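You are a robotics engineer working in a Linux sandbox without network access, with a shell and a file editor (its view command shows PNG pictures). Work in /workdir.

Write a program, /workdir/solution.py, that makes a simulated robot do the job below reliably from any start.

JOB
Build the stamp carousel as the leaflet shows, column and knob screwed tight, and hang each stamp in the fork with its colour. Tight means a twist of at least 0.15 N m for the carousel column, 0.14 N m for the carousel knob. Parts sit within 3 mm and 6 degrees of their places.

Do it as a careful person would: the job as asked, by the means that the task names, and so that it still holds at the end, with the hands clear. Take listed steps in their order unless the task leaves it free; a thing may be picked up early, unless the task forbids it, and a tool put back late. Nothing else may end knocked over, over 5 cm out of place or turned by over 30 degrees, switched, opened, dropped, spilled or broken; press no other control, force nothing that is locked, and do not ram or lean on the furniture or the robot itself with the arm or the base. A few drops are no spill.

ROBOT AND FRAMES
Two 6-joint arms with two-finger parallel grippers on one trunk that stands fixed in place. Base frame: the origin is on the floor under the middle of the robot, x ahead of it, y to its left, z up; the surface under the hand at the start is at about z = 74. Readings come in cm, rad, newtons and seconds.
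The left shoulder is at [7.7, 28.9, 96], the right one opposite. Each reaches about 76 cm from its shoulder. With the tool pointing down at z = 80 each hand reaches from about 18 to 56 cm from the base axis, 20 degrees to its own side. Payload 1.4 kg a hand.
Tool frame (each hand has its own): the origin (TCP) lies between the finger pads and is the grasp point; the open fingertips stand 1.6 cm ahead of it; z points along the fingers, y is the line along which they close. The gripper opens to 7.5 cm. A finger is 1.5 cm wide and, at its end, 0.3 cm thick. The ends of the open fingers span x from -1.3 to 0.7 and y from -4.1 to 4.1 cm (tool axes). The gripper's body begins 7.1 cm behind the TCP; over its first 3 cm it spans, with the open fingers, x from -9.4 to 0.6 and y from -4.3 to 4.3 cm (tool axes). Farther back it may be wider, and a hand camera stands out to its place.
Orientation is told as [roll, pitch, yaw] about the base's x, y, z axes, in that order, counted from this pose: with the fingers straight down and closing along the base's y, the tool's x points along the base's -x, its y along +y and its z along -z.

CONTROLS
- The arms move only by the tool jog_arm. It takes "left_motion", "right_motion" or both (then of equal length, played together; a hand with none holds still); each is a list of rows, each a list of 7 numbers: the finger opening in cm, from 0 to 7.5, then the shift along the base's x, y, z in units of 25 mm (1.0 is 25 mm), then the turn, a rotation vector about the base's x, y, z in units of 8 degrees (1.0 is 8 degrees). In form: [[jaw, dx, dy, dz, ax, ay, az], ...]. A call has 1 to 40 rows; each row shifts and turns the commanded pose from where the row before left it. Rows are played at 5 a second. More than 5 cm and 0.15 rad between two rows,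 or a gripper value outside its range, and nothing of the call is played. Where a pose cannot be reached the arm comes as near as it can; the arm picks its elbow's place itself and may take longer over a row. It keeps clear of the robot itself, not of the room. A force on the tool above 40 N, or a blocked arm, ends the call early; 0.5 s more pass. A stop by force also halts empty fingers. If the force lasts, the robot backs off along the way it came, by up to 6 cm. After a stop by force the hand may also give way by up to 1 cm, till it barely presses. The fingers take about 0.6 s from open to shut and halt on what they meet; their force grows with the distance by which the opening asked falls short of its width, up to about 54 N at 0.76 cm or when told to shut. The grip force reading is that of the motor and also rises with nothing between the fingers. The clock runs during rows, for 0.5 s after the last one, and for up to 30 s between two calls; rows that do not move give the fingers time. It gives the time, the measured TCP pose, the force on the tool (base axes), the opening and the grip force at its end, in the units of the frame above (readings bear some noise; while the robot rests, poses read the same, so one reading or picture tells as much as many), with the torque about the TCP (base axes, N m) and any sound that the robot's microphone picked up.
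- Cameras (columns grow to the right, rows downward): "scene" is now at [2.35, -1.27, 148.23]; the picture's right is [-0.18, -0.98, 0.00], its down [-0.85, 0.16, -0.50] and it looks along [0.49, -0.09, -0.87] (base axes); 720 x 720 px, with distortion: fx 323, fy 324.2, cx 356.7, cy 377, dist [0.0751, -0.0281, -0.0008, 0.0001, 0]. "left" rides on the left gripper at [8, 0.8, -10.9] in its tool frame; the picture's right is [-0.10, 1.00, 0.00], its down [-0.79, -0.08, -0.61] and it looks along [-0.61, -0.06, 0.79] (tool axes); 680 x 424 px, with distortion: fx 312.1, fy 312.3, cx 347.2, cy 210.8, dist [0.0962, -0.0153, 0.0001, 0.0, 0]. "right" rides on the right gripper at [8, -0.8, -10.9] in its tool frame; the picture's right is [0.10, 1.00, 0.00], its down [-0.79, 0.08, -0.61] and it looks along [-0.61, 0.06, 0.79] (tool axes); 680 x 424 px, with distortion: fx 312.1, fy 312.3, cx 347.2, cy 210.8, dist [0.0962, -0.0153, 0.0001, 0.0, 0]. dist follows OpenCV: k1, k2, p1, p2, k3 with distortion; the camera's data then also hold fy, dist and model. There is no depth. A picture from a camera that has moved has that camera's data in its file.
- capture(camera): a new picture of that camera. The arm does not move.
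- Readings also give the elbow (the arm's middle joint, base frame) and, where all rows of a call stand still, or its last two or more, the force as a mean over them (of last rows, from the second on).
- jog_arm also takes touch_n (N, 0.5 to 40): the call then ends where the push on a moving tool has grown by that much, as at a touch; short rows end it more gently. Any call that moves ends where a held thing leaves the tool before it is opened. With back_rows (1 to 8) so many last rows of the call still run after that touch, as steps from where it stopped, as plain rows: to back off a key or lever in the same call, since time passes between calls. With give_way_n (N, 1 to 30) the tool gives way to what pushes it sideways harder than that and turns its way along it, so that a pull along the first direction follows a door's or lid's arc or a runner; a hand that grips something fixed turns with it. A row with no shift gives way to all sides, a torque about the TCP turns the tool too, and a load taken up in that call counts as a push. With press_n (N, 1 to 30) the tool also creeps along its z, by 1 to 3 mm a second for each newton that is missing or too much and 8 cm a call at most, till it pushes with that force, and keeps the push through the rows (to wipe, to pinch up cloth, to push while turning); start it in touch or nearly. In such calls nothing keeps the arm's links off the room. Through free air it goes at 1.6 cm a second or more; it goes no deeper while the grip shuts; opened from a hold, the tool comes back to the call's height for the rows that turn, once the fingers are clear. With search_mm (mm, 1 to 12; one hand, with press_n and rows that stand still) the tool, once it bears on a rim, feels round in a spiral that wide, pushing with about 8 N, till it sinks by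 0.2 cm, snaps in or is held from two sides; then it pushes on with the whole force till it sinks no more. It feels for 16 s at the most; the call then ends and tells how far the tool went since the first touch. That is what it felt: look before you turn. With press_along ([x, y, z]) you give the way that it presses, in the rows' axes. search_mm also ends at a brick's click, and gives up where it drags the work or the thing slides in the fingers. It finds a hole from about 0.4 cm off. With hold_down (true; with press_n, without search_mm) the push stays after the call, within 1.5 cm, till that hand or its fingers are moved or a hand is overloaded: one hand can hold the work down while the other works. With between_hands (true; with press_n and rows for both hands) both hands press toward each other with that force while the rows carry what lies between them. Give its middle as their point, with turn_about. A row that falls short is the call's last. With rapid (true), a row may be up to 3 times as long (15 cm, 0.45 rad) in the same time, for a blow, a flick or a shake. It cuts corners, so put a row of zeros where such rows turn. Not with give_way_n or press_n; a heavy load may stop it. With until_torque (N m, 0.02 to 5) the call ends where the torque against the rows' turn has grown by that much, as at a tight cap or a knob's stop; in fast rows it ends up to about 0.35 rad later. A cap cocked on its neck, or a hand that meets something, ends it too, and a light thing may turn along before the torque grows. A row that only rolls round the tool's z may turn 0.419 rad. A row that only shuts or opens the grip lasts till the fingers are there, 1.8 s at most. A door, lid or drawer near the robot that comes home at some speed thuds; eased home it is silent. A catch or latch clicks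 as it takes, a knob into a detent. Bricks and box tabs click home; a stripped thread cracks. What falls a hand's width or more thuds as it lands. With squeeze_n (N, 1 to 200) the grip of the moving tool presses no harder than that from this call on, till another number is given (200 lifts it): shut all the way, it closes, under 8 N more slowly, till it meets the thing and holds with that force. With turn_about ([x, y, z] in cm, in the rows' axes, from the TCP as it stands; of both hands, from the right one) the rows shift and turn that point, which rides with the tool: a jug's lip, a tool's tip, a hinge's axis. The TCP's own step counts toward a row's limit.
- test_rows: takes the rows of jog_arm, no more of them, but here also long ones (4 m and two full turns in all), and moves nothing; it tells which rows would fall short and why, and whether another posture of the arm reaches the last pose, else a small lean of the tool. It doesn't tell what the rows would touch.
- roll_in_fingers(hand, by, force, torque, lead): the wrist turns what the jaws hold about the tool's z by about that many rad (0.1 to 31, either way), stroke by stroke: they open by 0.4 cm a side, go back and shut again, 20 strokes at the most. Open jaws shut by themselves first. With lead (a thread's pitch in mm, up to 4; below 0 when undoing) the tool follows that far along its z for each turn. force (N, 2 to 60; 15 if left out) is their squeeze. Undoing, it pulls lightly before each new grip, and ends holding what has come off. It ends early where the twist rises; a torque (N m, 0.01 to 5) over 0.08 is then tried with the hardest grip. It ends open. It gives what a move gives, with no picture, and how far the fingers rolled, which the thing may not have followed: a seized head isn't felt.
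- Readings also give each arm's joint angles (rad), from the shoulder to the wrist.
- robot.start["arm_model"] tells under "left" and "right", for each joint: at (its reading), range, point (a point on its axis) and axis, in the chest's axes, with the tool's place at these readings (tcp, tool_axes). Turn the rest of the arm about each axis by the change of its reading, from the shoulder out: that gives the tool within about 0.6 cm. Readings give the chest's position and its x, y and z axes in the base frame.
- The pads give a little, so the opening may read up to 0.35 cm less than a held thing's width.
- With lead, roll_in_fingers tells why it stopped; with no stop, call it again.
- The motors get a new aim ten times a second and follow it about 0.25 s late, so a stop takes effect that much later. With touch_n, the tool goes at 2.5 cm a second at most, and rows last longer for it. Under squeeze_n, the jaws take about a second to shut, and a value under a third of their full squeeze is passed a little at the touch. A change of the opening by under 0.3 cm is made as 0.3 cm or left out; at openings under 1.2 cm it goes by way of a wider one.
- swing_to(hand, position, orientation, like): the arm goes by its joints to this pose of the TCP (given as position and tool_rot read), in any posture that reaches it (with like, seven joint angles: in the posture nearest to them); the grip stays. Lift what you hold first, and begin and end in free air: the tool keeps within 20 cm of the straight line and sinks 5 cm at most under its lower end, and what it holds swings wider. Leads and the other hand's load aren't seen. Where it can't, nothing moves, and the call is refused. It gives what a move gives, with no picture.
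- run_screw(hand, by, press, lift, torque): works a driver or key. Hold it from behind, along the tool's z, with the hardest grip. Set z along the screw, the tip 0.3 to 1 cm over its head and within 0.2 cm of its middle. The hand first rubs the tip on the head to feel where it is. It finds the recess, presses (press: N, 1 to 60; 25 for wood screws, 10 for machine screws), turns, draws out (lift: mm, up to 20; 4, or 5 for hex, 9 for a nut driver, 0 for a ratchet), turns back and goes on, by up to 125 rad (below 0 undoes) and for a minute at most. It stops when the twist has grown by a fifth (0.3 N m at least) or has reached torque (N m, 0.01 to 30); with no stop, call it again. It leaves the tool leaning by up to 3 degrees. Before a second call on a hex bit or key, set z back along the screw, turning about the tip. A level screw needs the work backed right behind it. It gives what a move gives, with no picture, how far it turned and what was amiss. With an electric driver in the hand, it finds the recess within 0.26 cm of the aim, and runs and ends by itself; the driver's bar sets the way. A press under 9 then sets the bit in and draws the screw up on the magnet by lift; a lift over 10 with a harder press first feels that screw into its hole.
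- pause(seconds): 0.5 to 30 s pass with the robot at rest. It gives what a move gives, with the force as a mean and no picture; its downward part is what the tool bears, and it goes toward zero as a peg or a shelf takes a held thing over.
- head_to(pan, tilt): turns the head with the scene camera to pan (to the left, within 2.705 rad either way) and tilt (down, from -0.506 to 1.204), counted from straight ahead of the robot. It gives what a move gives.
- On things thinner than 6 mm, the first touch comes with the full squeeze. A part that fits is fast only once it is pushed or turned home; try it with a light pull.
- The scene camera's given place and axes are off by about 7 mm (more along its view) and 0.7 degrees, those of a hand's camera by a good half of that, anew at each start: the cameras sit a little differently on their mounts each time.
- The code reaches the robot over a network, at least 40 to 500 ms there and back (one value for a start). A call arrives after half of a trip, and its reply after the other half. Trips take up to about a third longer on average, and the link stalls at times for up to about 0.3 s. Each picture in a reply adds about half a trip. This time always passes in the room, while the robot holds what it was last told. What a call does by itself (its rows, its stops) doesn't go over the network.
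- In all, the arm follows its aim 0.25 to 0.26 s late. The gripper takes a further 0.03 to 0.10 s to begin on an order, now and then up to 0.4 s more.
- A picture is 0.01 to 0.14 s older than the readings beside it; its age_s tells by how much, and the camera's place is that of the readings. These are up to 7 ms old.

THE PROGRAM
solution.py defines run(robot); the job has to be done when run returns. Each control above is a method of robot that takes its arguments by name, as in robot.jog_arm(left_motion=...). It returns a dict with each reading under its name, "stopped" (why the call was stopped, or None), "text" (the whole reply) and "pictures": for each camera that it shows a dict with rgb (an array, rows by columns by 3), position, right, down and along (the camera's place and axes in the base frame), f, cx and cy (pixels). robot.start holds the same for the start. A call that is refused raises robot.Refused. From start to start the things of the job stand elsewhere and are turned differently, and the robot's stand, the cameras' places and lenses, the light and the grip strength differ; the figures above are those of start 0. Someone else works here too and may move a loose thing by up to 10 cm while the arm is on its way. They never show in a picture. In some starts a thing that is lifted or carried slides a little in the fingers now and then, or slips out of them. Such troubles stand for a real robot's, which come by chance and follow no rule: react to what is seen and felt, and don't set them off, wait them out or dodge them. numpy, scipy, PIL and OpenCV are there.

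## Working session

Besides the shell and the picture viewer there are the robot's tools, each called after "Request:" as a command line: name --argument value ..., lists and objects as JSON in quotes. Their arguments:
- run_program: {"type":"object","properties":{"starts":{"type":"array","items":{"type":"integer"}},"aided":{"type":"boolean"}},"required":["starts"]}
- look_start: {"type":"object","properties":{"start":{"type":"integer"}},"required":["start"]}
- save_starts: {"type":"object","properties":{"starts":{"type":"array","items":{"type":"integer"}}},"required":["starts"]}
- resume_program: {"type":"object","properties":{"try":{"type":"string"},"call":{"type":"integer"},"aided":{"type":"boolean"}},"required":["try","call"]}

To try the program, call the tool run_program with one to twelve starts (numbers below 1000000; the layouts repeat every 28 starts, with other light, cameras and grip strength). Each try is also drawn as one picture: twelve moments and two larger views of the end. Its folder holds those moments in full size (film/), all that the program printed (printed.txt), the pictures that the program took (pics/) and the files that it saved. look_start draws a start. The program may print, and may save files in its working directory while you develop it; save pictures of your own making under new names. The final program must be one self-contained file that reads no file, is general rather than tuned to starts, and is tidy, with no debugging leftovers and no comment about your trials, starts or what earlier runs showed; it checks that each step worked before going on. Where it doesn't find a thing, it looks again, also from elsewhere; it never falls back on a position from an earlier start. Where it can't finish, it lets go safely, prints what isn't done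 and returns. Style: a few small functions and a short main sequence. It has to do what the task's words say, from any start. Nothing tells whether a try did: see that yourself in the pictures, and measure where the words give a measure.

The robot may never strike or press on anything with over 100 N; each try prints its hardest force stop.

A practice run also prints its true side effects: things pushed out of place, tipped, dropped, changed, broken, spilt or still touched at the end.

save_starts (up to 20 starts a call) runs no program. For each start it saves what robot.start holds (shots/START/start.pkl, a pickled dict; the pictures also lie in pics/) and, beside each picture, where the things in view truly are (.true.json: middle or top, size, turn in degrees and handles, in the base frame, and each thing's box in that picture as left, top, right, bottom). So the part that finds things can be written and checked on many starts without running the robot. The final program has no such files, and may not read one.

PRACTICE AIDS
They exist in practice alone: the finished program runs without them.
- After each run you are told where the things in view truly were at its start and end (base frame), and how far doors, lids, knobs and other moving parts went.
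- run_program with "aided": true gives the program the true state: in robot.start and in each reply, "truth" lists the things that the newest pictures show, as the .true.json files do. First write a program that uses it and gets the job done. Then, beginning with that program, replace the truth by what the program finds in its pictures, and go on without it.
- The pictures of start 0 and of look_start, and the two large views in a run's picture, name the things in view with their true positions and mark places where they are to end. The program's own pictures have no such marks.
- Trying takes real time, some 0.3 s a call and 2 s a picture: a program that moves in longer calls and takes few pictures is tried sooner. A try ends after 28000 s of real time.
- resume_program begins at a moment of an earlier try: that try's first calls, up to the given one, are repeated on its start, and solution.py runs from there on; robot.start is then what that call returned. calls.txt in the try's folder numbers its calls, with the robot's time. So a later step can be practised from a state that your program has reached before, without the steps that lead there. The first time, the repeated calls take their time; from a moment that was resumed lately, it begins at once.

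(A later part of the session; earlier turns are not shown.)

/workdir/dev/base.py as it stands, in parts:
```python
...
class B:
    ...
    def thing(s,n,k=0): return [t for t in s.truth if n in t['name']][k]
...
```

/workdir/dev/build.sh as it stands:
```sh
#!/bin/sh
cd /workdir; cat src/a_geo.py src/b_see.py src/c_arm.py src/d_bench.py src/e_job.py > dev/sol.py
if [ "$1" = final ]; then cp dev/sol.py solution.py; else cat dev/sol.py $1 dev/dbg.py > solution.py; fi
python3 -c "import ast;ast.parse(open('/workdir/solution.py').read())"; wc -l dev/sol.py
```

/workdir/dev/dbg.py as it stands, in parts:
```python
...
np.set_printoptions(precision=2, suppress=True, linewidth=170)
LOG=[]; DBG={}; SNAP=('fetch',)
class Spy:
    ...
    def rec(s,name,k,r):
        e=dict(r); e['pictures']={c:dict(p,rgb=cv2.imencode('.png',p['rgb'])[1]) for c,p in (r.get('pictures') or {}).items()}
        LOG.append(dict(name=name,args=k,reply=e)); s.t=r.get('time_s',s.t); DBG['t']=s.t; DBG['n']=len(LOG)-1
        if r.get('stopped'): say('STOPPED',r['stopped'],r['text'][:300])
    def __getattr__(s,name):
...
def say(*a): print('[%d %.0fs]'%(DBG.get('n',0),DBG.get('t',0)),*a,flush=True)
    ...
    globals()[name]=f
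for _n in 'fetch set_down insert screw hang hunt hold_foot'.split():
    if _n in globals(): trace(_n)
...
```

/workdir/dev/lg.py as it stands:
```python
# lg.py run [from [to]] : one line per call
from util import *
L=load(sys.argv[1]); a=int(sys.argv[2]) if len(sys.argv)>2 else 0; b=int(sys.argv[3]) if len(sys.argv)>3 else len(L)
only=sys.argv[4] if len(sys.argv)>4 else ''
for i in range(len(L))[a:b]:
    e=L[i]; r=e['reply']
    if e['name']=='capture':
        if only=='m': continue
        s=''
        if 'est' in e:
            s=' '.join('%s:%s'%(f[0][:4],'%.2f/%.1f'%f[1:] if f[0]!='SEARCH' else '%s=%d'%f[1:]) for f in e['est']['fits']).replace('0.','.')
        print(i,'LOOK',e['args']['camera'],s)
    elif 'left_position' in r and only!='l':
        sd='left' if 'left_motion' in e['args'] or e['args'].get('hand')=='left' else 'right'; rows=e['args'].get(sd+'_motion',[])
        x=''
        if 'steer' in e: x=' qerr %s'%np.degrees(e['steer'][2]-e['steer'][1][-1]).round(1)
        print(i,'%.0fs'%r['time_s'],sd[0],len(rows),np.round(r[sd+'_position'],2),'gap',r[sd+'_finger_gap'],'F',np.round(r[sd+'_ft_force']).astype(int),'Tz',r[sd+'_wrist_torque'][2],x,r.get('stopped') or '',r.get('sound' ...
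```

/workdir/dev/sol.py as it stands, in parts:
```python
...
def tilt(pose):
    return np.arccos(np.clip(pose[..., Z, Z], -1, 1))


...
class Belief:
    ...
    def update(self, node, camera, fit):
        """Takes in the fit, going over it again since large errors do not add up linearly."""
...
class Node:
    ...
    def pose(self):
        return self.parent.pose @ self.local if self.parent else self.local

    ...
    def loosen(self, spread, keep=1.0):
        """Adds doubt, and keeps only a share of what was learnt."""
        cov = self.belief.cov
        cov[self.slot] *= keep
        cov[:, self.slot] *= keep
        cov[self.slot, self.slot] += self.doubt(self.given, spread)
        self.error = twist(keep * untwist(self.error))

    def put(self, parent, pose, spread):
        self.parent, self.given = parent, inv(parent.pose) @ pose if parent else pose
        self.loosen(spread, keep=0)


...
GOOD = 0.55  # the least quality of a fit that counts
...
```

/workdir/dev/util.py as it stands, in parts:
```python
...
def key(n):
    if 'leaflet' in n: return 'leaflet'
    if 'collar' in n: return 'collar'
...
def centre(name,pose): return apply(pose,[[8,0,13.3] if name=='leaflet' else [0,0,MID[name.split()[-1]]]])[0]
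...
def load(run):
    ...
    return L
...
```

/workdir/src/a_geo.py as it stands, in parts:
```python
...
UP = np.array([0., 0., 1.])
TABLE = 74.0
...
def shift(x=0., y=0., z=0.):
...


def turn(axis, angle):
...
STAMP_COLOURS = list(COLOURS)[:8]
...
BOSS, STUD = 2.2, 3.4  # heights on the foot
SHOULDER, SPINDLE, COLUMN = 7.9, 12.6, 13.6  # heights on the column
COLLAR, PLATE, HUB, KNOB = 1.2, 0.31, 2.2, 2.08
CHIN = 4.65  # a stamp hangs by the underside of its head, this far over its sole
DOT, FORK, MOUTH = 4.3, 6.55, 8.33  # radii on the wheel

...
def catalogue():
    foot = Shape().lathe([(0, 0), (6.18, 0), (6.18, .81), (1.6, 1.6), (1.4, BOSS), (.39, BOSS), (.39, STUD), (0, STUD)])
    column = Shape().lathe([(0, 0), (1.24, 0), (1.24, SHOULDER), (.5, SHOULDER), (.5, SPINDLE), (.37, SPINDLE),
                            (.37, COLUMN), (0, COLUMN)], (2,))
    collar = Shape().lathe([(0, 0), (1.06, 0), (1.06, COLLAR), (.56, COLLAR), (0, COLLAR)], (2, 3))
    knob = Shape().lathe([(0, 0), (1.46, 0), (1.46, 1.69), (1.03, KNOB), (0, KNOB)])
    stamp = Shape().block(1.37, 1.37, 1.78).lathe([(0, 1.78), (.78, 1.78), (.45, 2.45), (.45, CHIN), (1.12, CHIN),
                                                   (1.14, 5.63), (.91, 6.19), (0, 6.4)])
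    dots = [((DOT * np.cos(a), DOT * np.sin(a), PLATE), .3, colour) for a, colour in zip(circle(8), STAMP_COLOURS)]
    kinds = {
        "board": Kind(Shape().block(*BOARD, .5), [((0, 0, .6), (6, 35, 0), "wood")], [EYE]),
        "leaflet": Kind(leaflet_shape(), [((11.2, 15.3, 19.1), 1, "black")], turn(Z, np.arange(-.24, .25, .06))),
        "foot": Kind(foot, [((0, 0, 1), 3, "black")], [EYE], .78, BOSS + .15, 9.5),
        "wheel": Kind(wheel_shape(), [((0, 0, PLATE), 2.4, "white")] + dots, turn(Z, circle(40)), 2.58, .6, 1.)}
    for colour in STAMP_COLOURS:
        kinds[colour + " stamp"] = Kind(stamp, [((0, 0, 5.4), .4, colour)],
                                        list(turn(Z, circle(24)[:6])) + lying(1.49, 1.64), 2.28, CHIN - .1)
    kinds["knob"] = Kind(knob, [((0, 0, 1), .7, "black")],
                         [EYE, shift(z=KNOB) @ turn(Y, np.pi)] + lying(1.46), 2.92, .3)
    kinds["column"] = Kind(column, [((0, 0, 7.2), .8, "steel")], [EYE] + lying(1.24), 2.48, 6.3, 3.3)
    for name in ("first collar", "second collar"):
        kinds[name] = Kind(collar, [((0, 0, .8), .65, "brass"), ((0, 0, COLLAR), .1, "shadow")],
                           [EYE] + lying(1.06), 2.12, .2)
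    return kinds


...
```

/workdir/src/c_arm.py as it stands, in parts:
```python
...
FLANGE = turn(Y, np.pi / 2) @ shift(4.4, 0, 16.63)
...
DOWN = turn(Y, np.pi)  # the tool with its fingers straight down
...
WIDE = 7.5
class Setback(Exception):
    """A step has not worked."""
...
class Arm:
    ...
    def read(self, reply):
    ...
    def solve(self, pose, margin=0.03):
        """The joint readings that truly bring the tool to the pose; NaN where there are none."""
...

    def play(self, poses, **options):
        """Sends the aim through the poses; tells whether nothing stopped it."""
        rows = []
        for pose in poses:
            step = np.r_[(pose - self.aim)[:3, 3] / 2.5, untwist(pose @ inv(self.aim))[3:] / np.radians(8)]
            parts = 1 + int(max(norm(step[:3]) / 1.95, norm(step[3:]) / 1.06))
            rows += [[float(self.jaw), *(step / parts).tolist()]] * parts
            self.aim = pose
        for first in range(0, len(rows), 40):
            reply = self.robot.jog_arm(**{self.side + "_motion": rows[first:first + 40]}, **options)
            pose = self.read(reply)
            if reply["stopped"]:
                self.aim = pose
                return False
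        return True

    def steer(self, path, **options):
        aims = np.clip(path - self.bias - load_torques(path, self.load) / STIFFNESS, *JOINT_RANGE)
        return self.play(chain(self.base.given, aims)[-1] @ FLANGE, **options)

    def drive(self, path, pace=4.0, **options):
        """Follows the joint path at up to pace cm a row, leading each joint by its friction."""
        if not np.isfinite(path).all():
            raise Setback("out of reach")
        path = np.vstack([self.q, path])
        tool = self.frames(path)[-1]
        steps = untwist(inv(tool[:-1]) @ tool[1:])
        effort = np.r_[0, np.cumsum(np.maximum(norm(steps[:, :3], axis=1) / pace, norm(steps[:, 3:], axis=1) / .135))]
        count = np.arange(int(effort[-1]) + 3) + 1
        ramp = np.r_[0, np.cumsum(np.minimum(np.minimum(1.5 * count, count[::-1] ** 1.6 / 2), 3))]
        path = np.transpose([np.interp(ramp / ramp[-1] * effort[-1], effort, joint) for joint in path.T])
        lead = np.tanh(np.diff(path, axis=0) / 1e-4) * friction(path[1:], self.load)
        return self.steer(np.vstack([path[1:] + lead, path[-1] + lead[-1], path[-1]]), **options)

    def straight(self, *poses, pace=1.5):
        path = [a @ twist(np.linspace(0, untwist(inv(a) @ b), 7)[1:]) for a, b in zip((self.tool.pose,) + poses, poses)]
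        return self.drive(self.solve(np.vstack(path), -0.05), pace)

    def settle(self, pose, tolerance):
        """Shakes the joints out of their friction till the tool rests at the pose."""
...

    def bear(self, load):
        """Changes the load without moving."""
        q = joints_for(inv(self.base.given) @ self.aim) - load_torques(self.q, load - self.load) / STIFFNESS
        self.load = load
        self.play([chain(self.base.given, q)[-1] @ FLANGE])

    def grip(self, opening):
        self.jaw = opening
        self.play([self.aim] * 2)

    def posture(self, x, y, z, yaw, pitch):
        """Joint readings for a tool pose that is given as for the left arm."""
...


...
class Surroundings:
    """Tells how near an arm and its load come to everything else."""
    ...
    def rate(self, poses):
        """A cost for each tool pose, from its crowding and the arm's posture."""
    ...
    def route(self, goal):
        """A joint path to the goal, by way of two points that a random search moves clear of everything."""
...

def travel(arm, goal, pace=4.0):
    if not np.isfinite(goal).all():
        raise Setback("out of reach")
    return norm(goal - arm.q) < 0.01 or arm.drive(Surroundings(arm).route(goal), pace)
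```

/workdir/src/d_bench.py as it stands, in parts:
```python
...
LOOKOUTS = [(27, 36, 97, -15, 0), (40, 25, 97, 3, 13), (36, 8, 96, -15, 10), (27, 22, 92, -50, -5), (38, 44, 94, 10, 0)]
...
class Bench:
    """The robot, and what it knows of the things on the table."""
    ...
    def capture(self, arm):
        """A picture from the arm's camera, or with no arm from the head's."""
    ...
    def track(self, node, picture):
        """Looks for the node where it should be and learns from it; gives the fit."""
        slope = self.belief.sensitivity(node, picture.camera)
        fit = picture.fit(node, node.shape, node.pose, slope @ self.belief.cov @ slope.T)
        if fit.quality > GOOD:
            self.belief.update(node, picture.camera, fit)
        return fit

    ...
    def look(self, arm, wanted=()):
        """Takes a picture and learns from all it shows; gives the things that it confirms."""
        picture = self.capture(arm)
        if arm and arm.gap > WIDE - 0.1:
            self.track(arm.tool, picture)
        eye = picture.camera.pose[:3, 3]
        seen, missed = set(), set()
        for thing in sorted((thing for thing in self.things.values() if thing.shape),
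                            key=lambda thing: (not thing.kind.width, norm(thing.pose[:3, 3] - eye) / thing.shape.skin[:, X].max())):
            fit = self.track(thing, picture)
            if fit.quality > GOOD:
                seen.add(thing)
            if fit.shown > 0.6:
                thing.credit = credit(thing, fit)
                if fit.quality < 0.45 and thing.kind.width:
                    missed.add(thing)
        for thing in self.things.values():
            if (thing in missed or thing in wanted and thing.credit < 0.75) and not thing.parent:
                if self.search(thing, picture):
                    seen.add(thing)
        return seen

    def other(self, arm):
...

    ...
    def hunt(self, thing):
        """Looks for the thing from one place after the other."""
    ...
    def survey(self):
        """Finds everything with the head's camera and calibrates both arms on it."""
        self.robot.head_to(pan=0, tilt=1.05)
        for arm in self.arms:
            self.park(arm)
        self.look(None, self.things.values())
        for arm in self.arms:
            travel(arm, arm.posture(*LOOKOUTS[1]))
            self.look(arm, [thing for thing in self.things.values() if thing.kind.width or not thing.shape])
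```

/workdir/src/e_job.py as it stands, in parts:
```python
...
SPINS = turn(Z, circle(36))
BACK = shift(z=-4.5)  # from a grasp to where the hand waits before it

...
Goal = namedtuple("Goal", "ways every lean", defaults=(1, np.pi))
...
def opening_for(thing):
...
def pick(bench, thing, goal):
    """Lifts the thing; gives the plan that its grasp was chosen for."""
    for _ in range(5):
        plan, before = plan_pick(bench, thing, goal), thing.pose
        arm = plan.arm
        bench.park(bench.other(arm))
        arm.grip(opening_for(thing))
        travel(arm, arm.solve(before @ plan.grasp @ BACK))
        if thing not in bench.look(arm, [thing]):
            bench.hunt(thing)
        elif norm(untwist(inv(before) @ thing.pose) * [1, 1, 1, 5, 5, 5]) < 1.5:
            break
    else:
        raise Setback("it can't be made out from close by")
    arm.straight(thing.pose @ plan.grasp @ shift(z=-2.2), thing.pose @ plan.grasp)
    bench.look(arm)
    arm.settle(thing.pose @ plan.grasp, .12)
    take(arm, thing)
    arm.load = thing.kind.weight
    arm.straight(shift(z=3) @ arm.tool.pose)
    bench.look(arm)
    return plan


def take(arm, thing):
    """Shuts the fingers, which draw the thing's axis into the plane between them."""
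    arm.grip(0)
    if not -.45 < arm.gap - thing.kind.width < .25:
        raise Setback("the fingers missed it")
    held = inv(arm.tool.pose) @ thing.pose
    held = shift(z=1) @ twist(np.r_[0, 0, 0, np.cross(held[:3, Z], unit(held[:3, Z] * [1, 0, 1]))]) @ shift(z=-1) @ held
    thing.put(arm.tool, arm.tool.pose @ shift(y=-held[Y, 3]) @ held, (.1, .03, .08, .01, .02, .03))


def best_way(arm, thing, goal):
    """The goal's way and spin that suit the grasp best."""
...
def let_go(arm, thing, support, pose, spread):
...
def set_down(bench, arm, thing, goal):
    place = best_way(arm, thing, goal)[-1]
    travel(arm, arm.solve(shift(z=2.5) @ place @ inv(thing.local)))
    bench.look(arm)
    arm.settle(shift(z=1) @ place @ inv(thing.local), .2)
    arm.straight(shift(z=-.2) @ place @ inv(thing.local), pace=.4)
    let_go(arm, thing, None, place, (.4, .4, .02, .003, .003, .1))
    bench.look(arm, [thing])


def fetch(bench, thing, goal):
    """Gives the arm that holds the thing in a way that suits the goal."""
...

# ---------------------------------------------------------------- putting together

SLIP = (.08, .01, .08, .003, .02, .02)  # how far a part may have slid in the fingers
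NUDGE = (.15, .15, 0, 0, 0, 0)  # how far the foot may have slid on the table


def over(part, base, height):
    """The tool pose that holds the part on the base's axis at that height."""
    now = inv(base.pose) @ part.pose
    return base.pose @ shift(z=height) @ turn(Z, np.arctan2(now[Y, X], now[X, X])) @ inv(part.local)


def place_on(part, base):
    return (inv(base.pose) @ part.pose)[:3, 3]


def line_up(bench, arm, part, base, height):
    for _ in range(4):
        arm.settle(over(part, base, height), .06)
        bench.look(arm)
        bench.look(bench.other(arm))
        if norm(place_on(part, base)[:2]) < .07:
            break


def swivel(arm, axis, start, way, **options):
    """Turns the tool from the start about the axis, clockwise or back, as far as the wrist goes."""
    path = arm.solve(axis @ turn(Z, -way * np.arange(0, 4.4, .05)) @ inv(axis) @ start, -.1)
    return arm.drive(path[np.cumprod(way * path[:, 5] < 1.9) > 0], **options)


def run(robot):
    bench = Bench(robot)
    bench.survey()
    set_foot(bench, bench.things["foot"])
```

View /workdir/view/a.png

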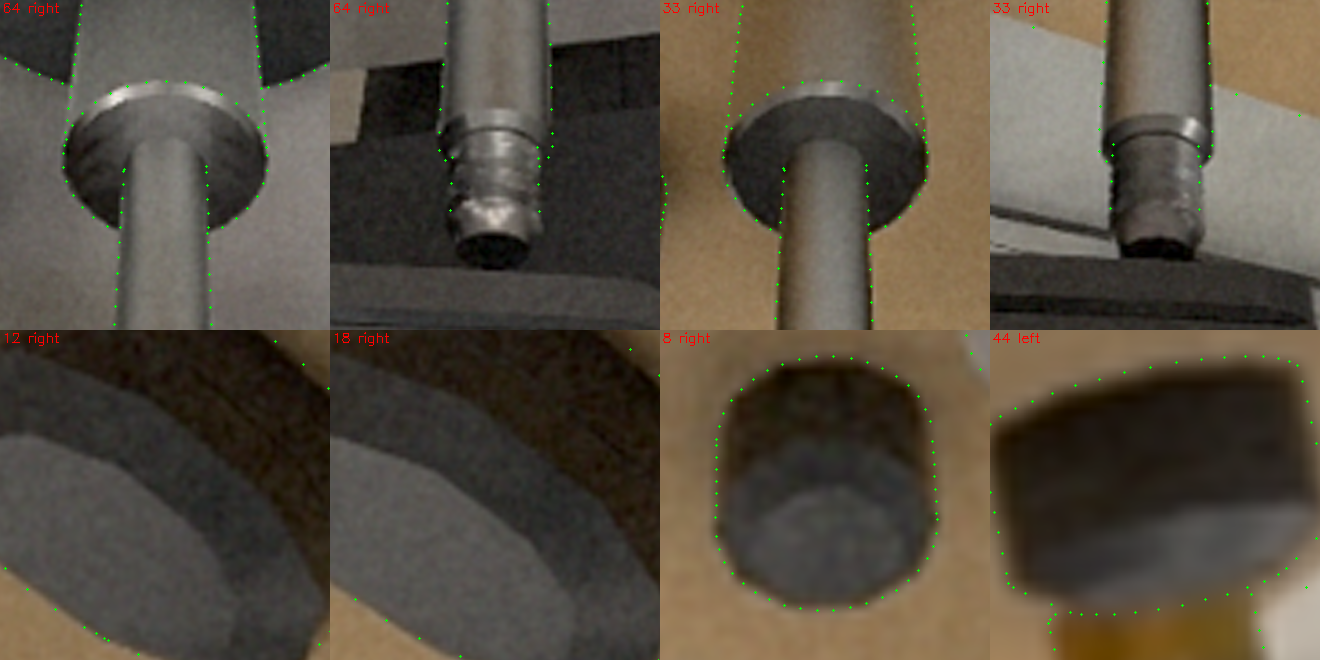

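```bash
cd /workdir; python3 - <<'E'
p='src/a_geo.py'; s=open(p).read()
s=s.replace("SHOULDER, SPINDLE, COLUMN = 7.9, 12.6, 13.6","SHOULDER, SPINDLE, COLUMN = 8.0, 12.7, 13.6")
s=s.replace("""[(0, 0), (1.24, 0), (1.24, SHOULDER), (.5, SHOULDER), (.5, SPINDLE), (.37, SPINDLE),
                            (.37, COLUMN), (0, COLUMN)], (2,))""","""[(0, 0), (1.24, 0), (1.24, SHOULDER - .1), (1.14, SHOULDER), (.5, SHOULDER),
                            (.5, SPINDLE - .1), (.39, SPINDLE), (.39, COLUMN - .1), (.3, COLUMN), (0, COLUMN)], (3, 6, 8))""")
s=s.replace("(1.03, KNOB), (0, KNOB)])","(1.03, KNOB), (0, KNOB)], (2,))")
s=s.replace("2.28, CHIN - .1)","2.28, CHIN)").replace("DOT, FORK, MOUTH = 4.3, 6.55,","DOT, FORK, MOUTH = 4.3, 6.5,")
open(p,'w').write(s)
p='src/c_arm.py'; s=open(p).read()
s=s.replace('''        """Sends the aim through the poses; tells whether nothing stopped it."""''','''        """Sends the aim through the poses."""''')
s=s.replace('''            pose = self.read(reply)
            if reply["stopped"]:
                self.aim = pose
                return False
        return True
''','''            pose = self.read(reply)
            if reply["stopped"]:
                self.aim = pose
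                raise Setback(reply["stopped"])
''')
s=s.replace("return self.play(","self.play(").replace("return self.steer(","self.steer(").replace("return self.drive(","self.drive(")
s=s.replace("    return norm(goal - arm.q) < 0.01 or arm.drive(Surroundings(arm).route(goal), pace)","    if norm(goal - arm.q) > 0.03:\n        arm.drive(Surroundings(arm).route(goal), pace)")
s=s.replace('''    def grip(self, opening):
        self.jaw = opening
        self.play([self.aim] * 2)''','''    def grip(self, opening, squeeze=200):
        self.jaw = opening
        self.play([self.aim] * 2, squeeze_n=squeeze)''')
s=s.replace("def steer(self, path, **options)","def steer(self, path)").replace("@ FLANGE, **options)","@ FLANGE)").replace("pace=4.0, **options)","pace=4.0)").replace("path[-1]]), **options)","path[-1]]))")
a=s.index("    def bear("); b=s.index("    def grip(")
s=s[:a]+'''    def bear(self, load):
        """Stays where it is, with no other force on the tool than this load."""
        self.load = load
        self.steer(self.q[None])

'''+s[b:]
open(p,'w').write(s)
p='src/d_bench.py'; s=open(p).read()
s=s.replace('''        if fit.quality > GOOD:
            self.belief.update(node, picture.camera, fit)''','''        if isinstance(node, Thing) and node.parent:  # a part that is held or mounted is hardly mistaken
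            fit = fit._replace(quality=1.25 * fit.quality)
        if fit.quality > GOOD:
            self.belief.update(node, picture.camera, fit)''')
s=s.replace('''        if arm and arm.gap > WIDE - 0.1:
            self.track(arm.tool, picture)
''','')
s=s.replace('''            travel(arm, arm.posture(*LOOKOUTS[1]))
''','''            travel(arm, arm.posture(*LOOKOUTS[1]))
            self.track(arm.tool, self.capture(arm))
''')
open(p,'w').write(s)
p='src/e_job.py'; s=open(p).read()
s=s.replace('''    arm.straight(shift(z=3) @ arm.tool.pose)
    bench.look(arm)
''','''    arm.straight(shift(z=3) @ arm.tool.pose)
    check_hold(bench, arm, thing)
''')
s=s.replace('''def take(arm, thing):''','''def check_hold(bench, arm, thing):
    """Sees how the thing sits in the fingers, in which it may have slid."""
    for spread in (SLIDE, 8 * SLIDE):
        thing.loosen(spread)
        if thing in bench.look(arm):
            return
    raise Setback("it doesn't sit in the fingers as it should")


def take(arm, thing, squeeze=200):''').replace("    arm.grip(0)\n","    arm.grip(0, squeeze)\n")
s=s.replace('''inv(thing.local)))
    bench.look(arm)
    arm.settle(''','''inv(thing.local)))
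    check_hold(bench, arm, thing)
    arm.settle(''')
s=s.replace("BACK = shift","SLIDE = np.array([.1, .005, .1, .003, .03, .01])  # how far a thing may slide in the fingers unnoticed\nBACK = shift")
a=s.index("# ---------------------------------------------------------------- putting together")
s=s[:a]+'''# ---------------------------------------------------------------- putting together

NUDGE = (.1, .1, 0, 0, 0, 0)  # how far the foot may have slid on the table
PLAY = (.03, .03, .15, .01, .01, .1)  # how loosely a part sits on its base
# For each part: what it goes on, at which height on that it meets it, and at which it ends.
SEATS = {"column": ("foot", STUD, BOSS),
         "first collar": ("column", COLUMN, SHOULDER),
         "wheel": ("column", COLUMN, SHOULDER + COLLAR),
         "second collar": ("column", COLUMN, SHOULDER + COLLAR + HUB),
         "knob": ("column", COLUMN, SPINDLE)}
THREAD = 0.5  # how far over its seat a screwed part takes the thread
TIGHT = 0.25  # N m as read: the twist that is asked for, the wrist's friction and some to spare


def over(part, base, height, x=0., y=0.):
    """The tool pose that holds the part on the base's axis at that height."""
    now = inv(base.pose) @ part.pose
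    return base.pose @ shift(x, y, height) @ turn(Z, np.arctan2(now[Y, X], now[X, X])) @ inv(part.local)


def place_on(part, base):
    return (inv(base.pose) @ part.pose)[:3, 3]


def watch(bench, arm):
    """Brings the idle hand's camera to where it sees the carousel from the side."""
    poses = (shift(*bench.things["foot"].pose[:2, 3], TABLE + 17) @ turn(Z, -arm.sign * np.radians([90, 100, 80, 110, 70]))
             @ shift(-19) @ turn(Y, -np.radians(42)) @ DOWN)
    travel(arm, arm.solve(poses[Surroundings(arm).rate(poses).argmin()]))


def line_up(bench, arm, part, base, height):
    """Holds the part right over its base, as both hands' cameras see it."""
    for attempt in range(5):
        check_hold(bench, arm, part)
        if base not in bench.look(bench.other(arm)):
            raise Setback(f"the {base.name} isn't where it was")
        if attempt and norm(place_on(part, base)[:2]) < .07:
            break
        arm.settle(over(part, base, height), .06)


def sink(arm, part, base, height):
    """Lowers the part along the axis; where it catches, feels round for the way with a light push."""
    arm.straight(over(part, base, height - .15), pace=.3)
    for radius in (.15, .3, .4):
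        reached = place_on(part, base)[Z]
        if reached < height + .25:
            break
        ring = np.arange(0, 4 * np.pi, .4)
        reach = radius * np.sin(ring / 4)
        arm.load -= 2
        arm.drive(arm.solve(over(part, base, reached - .4, reach * np.cos(ring), reach * np.sin(ring)), -.05), .1)
        arm.load += 2
    if place_on(part, base)[Z] > height + .25:
        raise Setback("it doesn't go on")


def swivel(arm, axis, start, way, angle=4.4):
    """Turns the tool from the start about the axis, clockwise or back, by the angle or as far as the wrist goes."""
    path = arm.solve(axis @ turn(Z, -way * np.arange(0, angle, .05)) @ inv(axis) @ start, -.1)
    arm.drive(path[:max(1, np.cumprod(way * path[:, 5] < 1.9).sum())])


def bring(bench, part, screwed):
    """Gives the arm that holds the part lined up over its base."""
    name, mouth, seat = SEATS[part.name]
    base = bench.things[name]
    goal = Goal((base.pose @ shift(z=[mouth + 2, seat]))[None], 1, 0 if screwed else np.pi)
    arm = fetch(bench, part, goal)
    travel(arm, arm.solve(best_way(arm, part, goal)[0] @ inv(part.local)))
    watch(bench, bench.other(arm))
    if screwed:
        swivel(arm, base.pose, arm.tool.pose, -1)
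    bench.things["foot"].loosen(NUDGE)
    line_up(bench, arm, part, base, mouth + .6)
    return arm, base, mouth, seat


def check_seat(bench, arm, part, base, seat):
    seen = bench.look(bench.other(arm)) | bench.look(arm)
    if part not in seen or norm(place_on(part, base) - seat * UP) > .25:
        raise Setback("it isn't in its place")


def slip_on(bench, part):
    arm, base, mouth, seat = bring(bench, part, screwed=False)
    for height in (mouth - .6, SPINDLE - .7, seat):
        sink(arm, part, base, height)
    let_go(arm, part, base, over(part, base, seat) @ part.local, PLAY)
    check_seat(bench, arm, part, base, seat)


def screw_on(bench, part):
    """Turns the part down stroke by stroke, with a squeeze that slips before the thread can take harm."""
    arm, base, mouth, seat = bring(bench, part, screwed=True)
    sink(arm, part, base, seat + THREAD)
    depth = inv(part.local)[Z, 3]
    squeeze = 14
    arm.grip(0, squeeze)
    for _ in range(45):
        arm.load = -2
        swivel(arm, base.pose, over(part, base, place_on(part, base)[Z]), 1, 1.4)
        if arm.torque > TIGHT:
            break
        squeeze += 4 * (arm.torque > TIGHT / 2)
        if arm.q[5] > 1.6 or arm.torque > TIGHT / 2:
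            start = over(part, base, place_on(part, base)[Z])
            arm.bear(0)
            arm.grip(opening_for(part))
            part.put(base, start @ part.local, PLAY)
            swivel(arm, base.pose, start, -1)
            bench.things["foot"].loosen(NUDGE)
            bench.look(arm)
            bench.look(bench.other(arm))
            hand = inv(part.pose) @ arm.tool.pose
            arm.settle(part.pose @ shift(*depth * UP - hand[:3, 3]) @ hand, .25)
            take(arm, part, squeeze)
    else:
        raise Setback("it doesn't get tight")
    let_go(arm, part, base, over(part, base, seat) @ part.local, PLAY)
    bench.things["foot"].loosen(NUDGE)
    check_seat(bench, arm, part, base, seat)


def fork_for(bench, stamp, radius=FORK, rise=0.):
    angle = STAMP_COLOURS.index(stamp.name.split()[0]) * np.pi / 4
    return bench.things["wheel"].pose @ turn(Z, angle) @ shift(radius, 0, PLATE - CHIN + rise)


def hang(bench, stamp):
    def goal():
        return Goal(fork_for(bench, stamp, np.array([MOUTH + 2.3, FORK]), .8)[None], 9)

    def held_at(radius, rise):
        return fork_for(bench, stamp, radius, rise) @ spin @ inv(stamp.local)

    def look():
        wheel.loosen((.02, .02, 0, .02, .02, .08))
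        check_hold(bench, arm, stamp)

    wheel, first = bench.things["wheel"], goal()
    arm = fetch(bench, stamp, first)
    spin = inv(goal().ways[0, 0]) @ best_way(arm, stamp, goal())[0]
    travel(arm, arm.solve(held_at(MOUTH + 2.3, .8)))
    look()
    arm.settle(held_at(MOUTH + 1, .8), .15)
    arm.straight(held_at(FORK, .8), pace=.4)
    look()
    arm.settle(held_at(FORK, .4), .1)
    arm.straight(held_at(FORK, 0), pace=.3)
    let_go(arm, stamp, wheel, held_at(FORK, 0) @ stamp.local, (.2, .2, .1, .03, .03, .1))
    wheel.loosen((.02, .02, 0, .02, .02, .08))
    if stamp not in bench.look(arm) or norm((stamp.pose - fork_for(bench, stamp))[:3] @ [0, 0, CHIN, 1]) > .25:
        raise Setback("it isn't in its place")


def run(robot):
    bench = Bench(robot)
    bench.survey()
    steps = [(set_foot, "foot"), (screw_on, "column"), (slip_on, "first collar"), (slip_on, "wheel"),
             (slip_on, "second collar"), (screw_on, "knob")] + [(hang, colour + " stamp") for colour in STAMP_COLOURS]
    for step, name in steps:
        if not bench.things[name].shape:
            bench.hunt(bench.things[name])
        try:
            step(bench, bench.things[name])
        except Setback as setback:
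            if "in its place" not in str(setback):
                raise
'''
open(p,'w').write(s)
p='dev/dbg.py'; s=open(p).read()
s=s.replace("'fetch set_down insert screw hang hunt hold_foot'","'set_foot screw_on slip_on hang set_down recover'").replace("SNAP=('fetch',)","SNAP=('set_foot','screw_on','slip_on','hang')")
s=s.replace("say('STOPPED',r['stopped'],r['text'][:300])","say('STOPPED',r['stopped'])\n        x=r['text'].split('head pan, tilt')[-1].split('\\n',1)[1:] if 'head pan' in r['text'] and name!='start' else ''\n        if x and not r.get('stopped'): say('TEXT',x[0][:200])")
open(p,'w').write(s)
E
sh dev/build.sh
```

```text
1259 dev/sol.py
```

Request:
run_program --starts '[0,5]' --aided true

```text
start 0: the program ran to its end; ended at 1058 s after 475 calls; force stops 0; side effects: carousel orange is still touched; picture: runs/015_start0/film.png
truly, at the start (base frame, cm): carousel foot middle [51.0, -9.0, 76.3], turned -90.0 degrees; brass collar middle [58.2, -30.6, 75.2], turned 89.0 degrees; brass collar middle [43.0, -31.2, 75.2], turned -101.0 degrees; red handled stamp middle [29.8, 23.0, 77.2], turned 101.0 degrees; orange handled stamp middle [46.5, -35.5, 77.8], turned -90.0 degrees; yellow handled stamp middle [53.9, 27.2, 77.8], turned -16.0 degrees; green handled stamp middle [46.5, 20.5, 77.8], turned -90.0 degrees; teal handled stamp middle [48.6, 25.1, 77.8], turned -5.0 degrees; blue handled stamp middle [59.8, -43.7, 77.8], turned 57.0 degrees; purple handled stamp middle [42.2, -42.0, 77.8], turned 134.0 degrees; pink handled stamp middle [65.0, -39.9, 77.2], turned 7.0 degrees; carousel wheel middle [51.0, 8.0, 76.5], turned -90.0 degrees; carousel column middle [47.0, -20.5, 81.4], turned -90.0 degrees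; carousel knob middle [55.3, -21.8, 75.6], turned 11.0 degrees; stamp board middle [51.0, -9.0, 75.2], turned -90.0 degrees
truly, at the end (base frame, cm): carousel foot middle [29.4, -3.4, 75.7], turned -66.0 degrees; brass collar middle [29.3, -3.4, 88.2], turned -14.0 degrees; red handled stamp middle [31.9, -9.2, 84.3], turned 24.0 degrees; orange handled stamp middle [35.4, -5.8, 85.4], turned -23.0 degrees; yellow handled stamp middle [53.9, 27.2, 77.8], turned -16.0 degrees; green handled stamp middle [46.5, 20.5, 77.8], turned -90.0 degrees; teal handled stamp middle [48.6, 25.1, 77.8], turned -5.0 degrees; blue handled stamp middle [59.8, -43.7, 77.8], turned 57.0 degrees; purple handled stamp middle [42.2, -42.0, 77.8], turned 135.0 degrees; pink handled stamp middle [65.0, -39.9, 77.2], turned 7.0 degrees; carousel wheel middle [29.3, -3.4, 86.5], turned -67.0 degrees; carousel knob middle [29.4, -3.4, 90.0], turned 88.0 degrees; stamp board middle [51.0, -9.0, 75.2], turned -90.0 degrees; stamp carousel leaflet middle [77.4, -12.3, 87.3], turned -85.0 degrees
[10 28s] > set_foot foot
[22 57s] > set_down right foot
[30 71s] > screw_on column
[133 317s] > slip_on c1
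[176 399s] > slip_on wheel
[215 468s] > slip_on c2
[244 524s] > screw_on knob
[384 871s] > hang red
[395 898s] > set_down left red
[432 970s] ! hang red it isn't in its place
[432 970s] > hang orange
[445 999s] > set_down right orange
[475 1057s] ! hang orange it doesn't sit in the fingers as it should
Traceback (most recent call last):
  File "solution.py", line 1320, in run
    try: _run(Spy(robot))
         ~~~~^^^^^^^^^^^^
  File "solution.py", line 1256, in run
    step(bench, bench.things[name])
    ~~~~^^^^^^^^^^^^^^^^^^^^^^^^^^^
  File "solution.py", line 1312, in f
    try: return old(*a,**k)
                ~~~^^^^^^^^
  File "solution.py", line 1238, in hang
    look()
    ~~~~^^
  File "solution.py", line 1229, in look
    check_hold(bench, arm, stamp)
    ~~~~~~~~~~^^^^^^^^^^^^^^^^^^^
  File "solution.py", line 1036, in check_hold
    raise Setback("it doesn't sit in the fingers as it should")
<run_path>.Setback: it doesn't sit in the fingers as it should

[475 1057s] real 1568 cpu 75 pics 133

start 5: the program ran to its end; ended at 219 s after 96 calls; force stops 0; side effects: carousel column is still touched; picture: runs/015_start5/film.png
truly, at the start (base frame, cm): carousel foot middle [51.0, 1.0, 76.3], turned -90.0 degrees; brass collar middle [54.2, -22.1, 75.2], turned 35.0 degrees; brass collar middle [43.4, -19.6, 75.2], turned -83.0 degrees; red handled stamp middle [46.4, 33.5, 77.8], turned -52.0 degrees; orange handled stamp middle [43.5, -23.5, 77.8], turned 0.0 degrees; yellow handled stamp middle [53.0, 30.5, 77.8], turned -90.0 degrees; green handled stamp middle [33.6, 17.9, 77.2], turned 127.0 degrees; teal handled stamp middle [52.6, 37.7, 77.8], turned -177.0 degrees; blue handled stamp middle [56.6, -38.1, 77.6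], turned -40.0 degrees; purple handled stamp middle [46.4, -35.4, 77.8], turned -179.0 degrees; pink handled stamp middle [50.9, -41.4, 77.2], turned -157.0 degrees; carousel wheel middle [51.0, 18.0, 76.5], turned -90.0 degrees; carousel column middle [47.0, -10.5, 81.4], turned -90.0 degrees; carousel knob middle [60.9, -16.7, 75.4], turned 149.0 degrees; stamp board middle [51.0, 1.0, 75.2], turned -90.0 degrees; stamp carousel leaflet middle [72.1, 9.4, 87.3], turned -89.0 degrees
truly, at the end (base frame, cm): carousel foot middle [30.1, -3.1, 75.7], turned -112.0 degrees; brass collar middle [54.2, -22.1, 75.2], turned 35.0 degrees; brass collar middle [43.4, -19.6, 75.2], turned -83.0 degrees; orange handled stamp middle [43.5, -23.5, 77.8], turned 0.0 degrees; yellow handled stamp middle [53.0, 30.5, 77.8], turned -90.0 degrees; green handled stamp middle [33.6, 17.9, 77.2], turned 127.0 degrees; teal handled stamp middle [52.6, 37.7, 77.8], turned -177.0 degrees; blue handled stamp middle [56.6, -38.1, 77.6], turned -40.0 degrees; purple handled stamp middle [46.4, -35.4, 77.8], turned -179.0 degrees; carousel wheel middle [51.0, 18.0, 76.5], turned -90.0 degrees; carousel column middle [30.1, -3.1, 84.2], turned 36.0 degrees; carousel knob middle [60.9, -16.7, 75.4], turned 149.0 degrees; stamp board middle [51.0, 1.0, 75.2], turned -90.0 degrees; stamp carousel leaflet middle [72.1, 9.4, 87.3], turned -89.0 degrees
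[10 26s] > set_foot foot
[23 56s] > set_down left foot
[34 81s] > screw_on column
[43 100s] > set_down right column
[96 219s] ! screw_on column it doesn't go on
Traceback (most recent call last):
  File "solution.py", line 1320, in run
    try: _run(Spy(robot))
         ~~~~^^^^^^^^^^^^
  File "solution.py", line 1256, in run
    step(bench, bench.things[name])
    ~~~~^^^^^^^^^^^^^^^^^^^^^^^^^^^
  File "solution.py", line 1312, in f
    try: return old(*a,**k)
                ~~~^^^^^^^^
  File "solution.py", line 1186, in screw_on
    sink(arm, part, base, seat + THREAD)
    ~~~~^^^^^^^^^^^^^^^^^^^^^^^^^^^^^^^^
  File "solution.py", line 1145, in sink
    raise Setback("it doesn't go on")
<run_path>.Setback: it doesn't go on

[96 219s] real 314 cpu 26 pics 28
```

```bash
cd /workdir/dev; python3 - <<'E'
import re
s=open('lg.py').read()
s=s.replace("print(i,'LOOK',e['args']['camera'],s)","""if only not in('','l','m'):
            s=' '.join(x for x in s.split() if any(o[:4] in x or o=='collar' and x[0]=='c' and x[1] in '12' for o in only.split(',')))
            for o in only.split(','):
                for n,(P,_) in e.get('est',{}).get('things',{}).items():
                    c=[t for t in r.get('truth',[]) if key(t['name'])==key(n.replace('stamp','handled'))]
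                    if o in n and c:
                        t=min(c,key=lambda t:norm(centre(n,P)-t['centre'])); s+=' |%s %s t%d e%s t%.0f'%(n[:3],str(t['centre']).replace(' ',''),t['tilt'],str((centre(n,P)-t['centre']).round(2).tolist()).replace(' ','').replace('0.','.'),np.degrees(tilt(P)))
                        if n=='wheel' or 'stamp' in n: s+=' y%d/%d'%(t['yaw'],(np.degrees(np.arctan2(P[1,0],P[0,0]))-t['yaw']+45)%90-45)
        print(i,'LOOK',e['args']['camera'][0],s)""")
s=s.replace("np.round(r[sd+'_position'],2),'gap',r[sd+'_finger_gap'],'F',np.round(r[sd+'_ft_force']).astype(int),'Tz',r[sd+'_wrist_torque'][2],x,","'%.1f,%.1f,%.1f'%tuple(r[sd+'_position']),'g%.1f'%r[sd+'_finger_gap'],'F%d,%d,%d'%tuple(np.round(r[sd+'_ft_force'])),'T%.2f'%r[sd+'_wrist_torque'][2],x if only=='m' else '',")
open('lg.py','w').write(s)
E
python3 lg.py 015_start5 62 97 column,foot; python3 vw.py 015_start5 4 320 90:column:9:2 91:column:9:1 91 83:column:9:1
```

```text
62 140s r 7 29.4,-24.6,81.8 g4.9 F0,0,-1 T-0.02   
63 142s r 7 29.6,-24.6,81.8 g4.9 F1,1,0 T0.03   
64 143s r 2 29.6,-24.6,81.8 g2.4 F1,0,1 T-0.01   
65 145s r 6 29.6,-24.5,84.9 g2.4 F0,0,-2 T0.00   
66 LOOK r foot:.91/1.0 colu:1.06/.7 |col [29.7,-24.5,83.9] t0 e[-.21,.45,.06] t1 |foo [30.1,-3.1,75.7] t0 e[-.3,.43,-.0] t0
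67 150s r 10 29.7,-3.1,87.4 g2.4 F0,0,-3 T0.00   
68 153s l 13 24.0,14.3,91.8 g3.2 F0,-1,0 T0.01   
69 158s r 20 30.5,-3.0,87.6 g2.4 F0,0,-4 T-0.04   
70 LOOK r foot:1.00/.6 colu:.99/.7 |col [30.2,-3.3,86.3] t1 e[-.23,.46,.08] t1 |foo [30.1,-3.1,75.7] t0 e[-.27,.44,-.0] t0
71 LOOK l foot:.88/1.0 colu:1.18/.4 |col [30.2,-3.3,86.3] t1 e[-.2,.45,.11] t1 |foo [30.1,-3.1,75.7] t0 e[-.27,.43,.0] t0
72 162s r 7 30.5,-2.6,86.8 g2.4 F0,1,-2 T0.01   
73 164s r 7 30.3,-2.9,86.0 g2.4 F0,1,-3 T-0.04   
74 LOOK r foot:1.00/.6 colu:.86/.7 |col [30.0,-3.2,84.7] t1 e[-.28,.45,.09] t2 |foo [30.1,-3.1,75.7] t0 e[-.27,.43,.0] t0
75 LOOK l foot:.89/.9 colu:1.18/.4 |col [30.0,-3.2,84.7] t1 e[-.18,.43,.17] t1 |foo [30.1,-3.1,75.7] t0 e[-.27,.42,.0] t0
76 168s r 7 30.2,-2.8,86.0 g2.4 F1,1,-3 T0.03   
77 170s r 7 30.0,-3.0,85.6 g2.4 F0,-1,-3 T-0.02   
78 172s r 7 30.0,-3.0,85.8 g2.4 F0,-1,-3 T0.03   
79 174s r 7 30.3,-3.0,85.9 g2.4 F-1,-1,-4 T-0.03   
80 LOOK r foot:1.00/.6 colu:.93/.7 |col [30.0,-3.3,84.5] t2 e[-.26,.44,.19] t1 |foo [30.1,-3.1,75.7] t0 e[-.27,.42,.0] t0
81 LOOK l foot:.87/.9 colu:1.18/.4 |col [30.0,-3.3,84.6] t2 e[-.19,.43,.13] t0 |foo [30.1,-3.1,75.7] t0 e[-.27,.41,.01] t0
82 179s r 11 30.3,-2.8,85.9 g2.4 F0,0,-3 T0.04   
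83 181s r 7 30.4,-2.9,85.9 g2.4 F1,-1,-3 T0.00   
84 183s r 7 30.3,-2.9,85.9 g2.4 F0,-1,-3 T0.03   
85 185s r 7 30.2,-3.1,86.0 g2.4 F0,0,-3 T0.00   
86 LOOK r foot:.98/.6 colu:.92/.7 |col [30.0,-3.4,84.6] t2 e[-.28,.49,.13] t1 |foo [30.1,-3.1,75.7] t0 e[-.27,.41,.01] t0
87 LOOK l foot:.89/.9 colu:1.17/.4 |col [30.0,-3.4,84.6] t2 e[-.22,.48,.17] t1 |foo [30.1,-3.1,75.7] t0 e[-.27,.41,.01] t0
88 190s r 11 30.3,-2.8,86.1 g2.4 F0,1,-3 T0.01   
89 192s r 7 30.2,-2.9,86.1 g2.4 F0,0,-4 T-0.01   
90 LOOK r foot:1.00/.6 colu:.87/.7 |col [30.0,-3.2,84.8] t2 e[-.14,.43,.12] t1 |foo [30.1,-3.1,75.7] t0 e[-.27,.42,.01] t0
91 LOOK l foot:.86/.9 colu:1.21/.4 |col [30.0,-3.2,84.8] t2 e[-.12,.43,.12] t0 |foo [30.1,-3.1,75.7] t0 e[-.28,.41,.01] t0
92 196s r 10 30.3,-2.9,85.5 g2.4 F-1,2,4 T-0.02   
93 201s r 21 30.2,-2.9,85.5 g2.4 F-2,-1,1 T-0.01   
94 209s r 34 30.3,-2.9,85.5 g2.4 F0,1,1 T0.01   
95 218s r 40 30.1,-2.8,85.5 g2.4 F-2,-4,2 T0.04   
96 219s r 2 30.3,-2.9,85.5 g2.4 F0,0,0 T0.03   Traceback (most recent call last):
  File "/workdir/dev/vw.py", line 5, in <module>
    a=a.split(':'); e=L[int(a[0])]; c=e['args']['camera']; est=e['est']; b.head.given=est['cam']
                                      ~~~~~~~~~^^^^^^^^^^
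KeyError: 'camera'
```

```bash
cd /workdir/dev; python3 vw.py 015_start5 4 330 90:column:12:5 91:column:10:1 91 66:column:14
```

```text
(no output)
```

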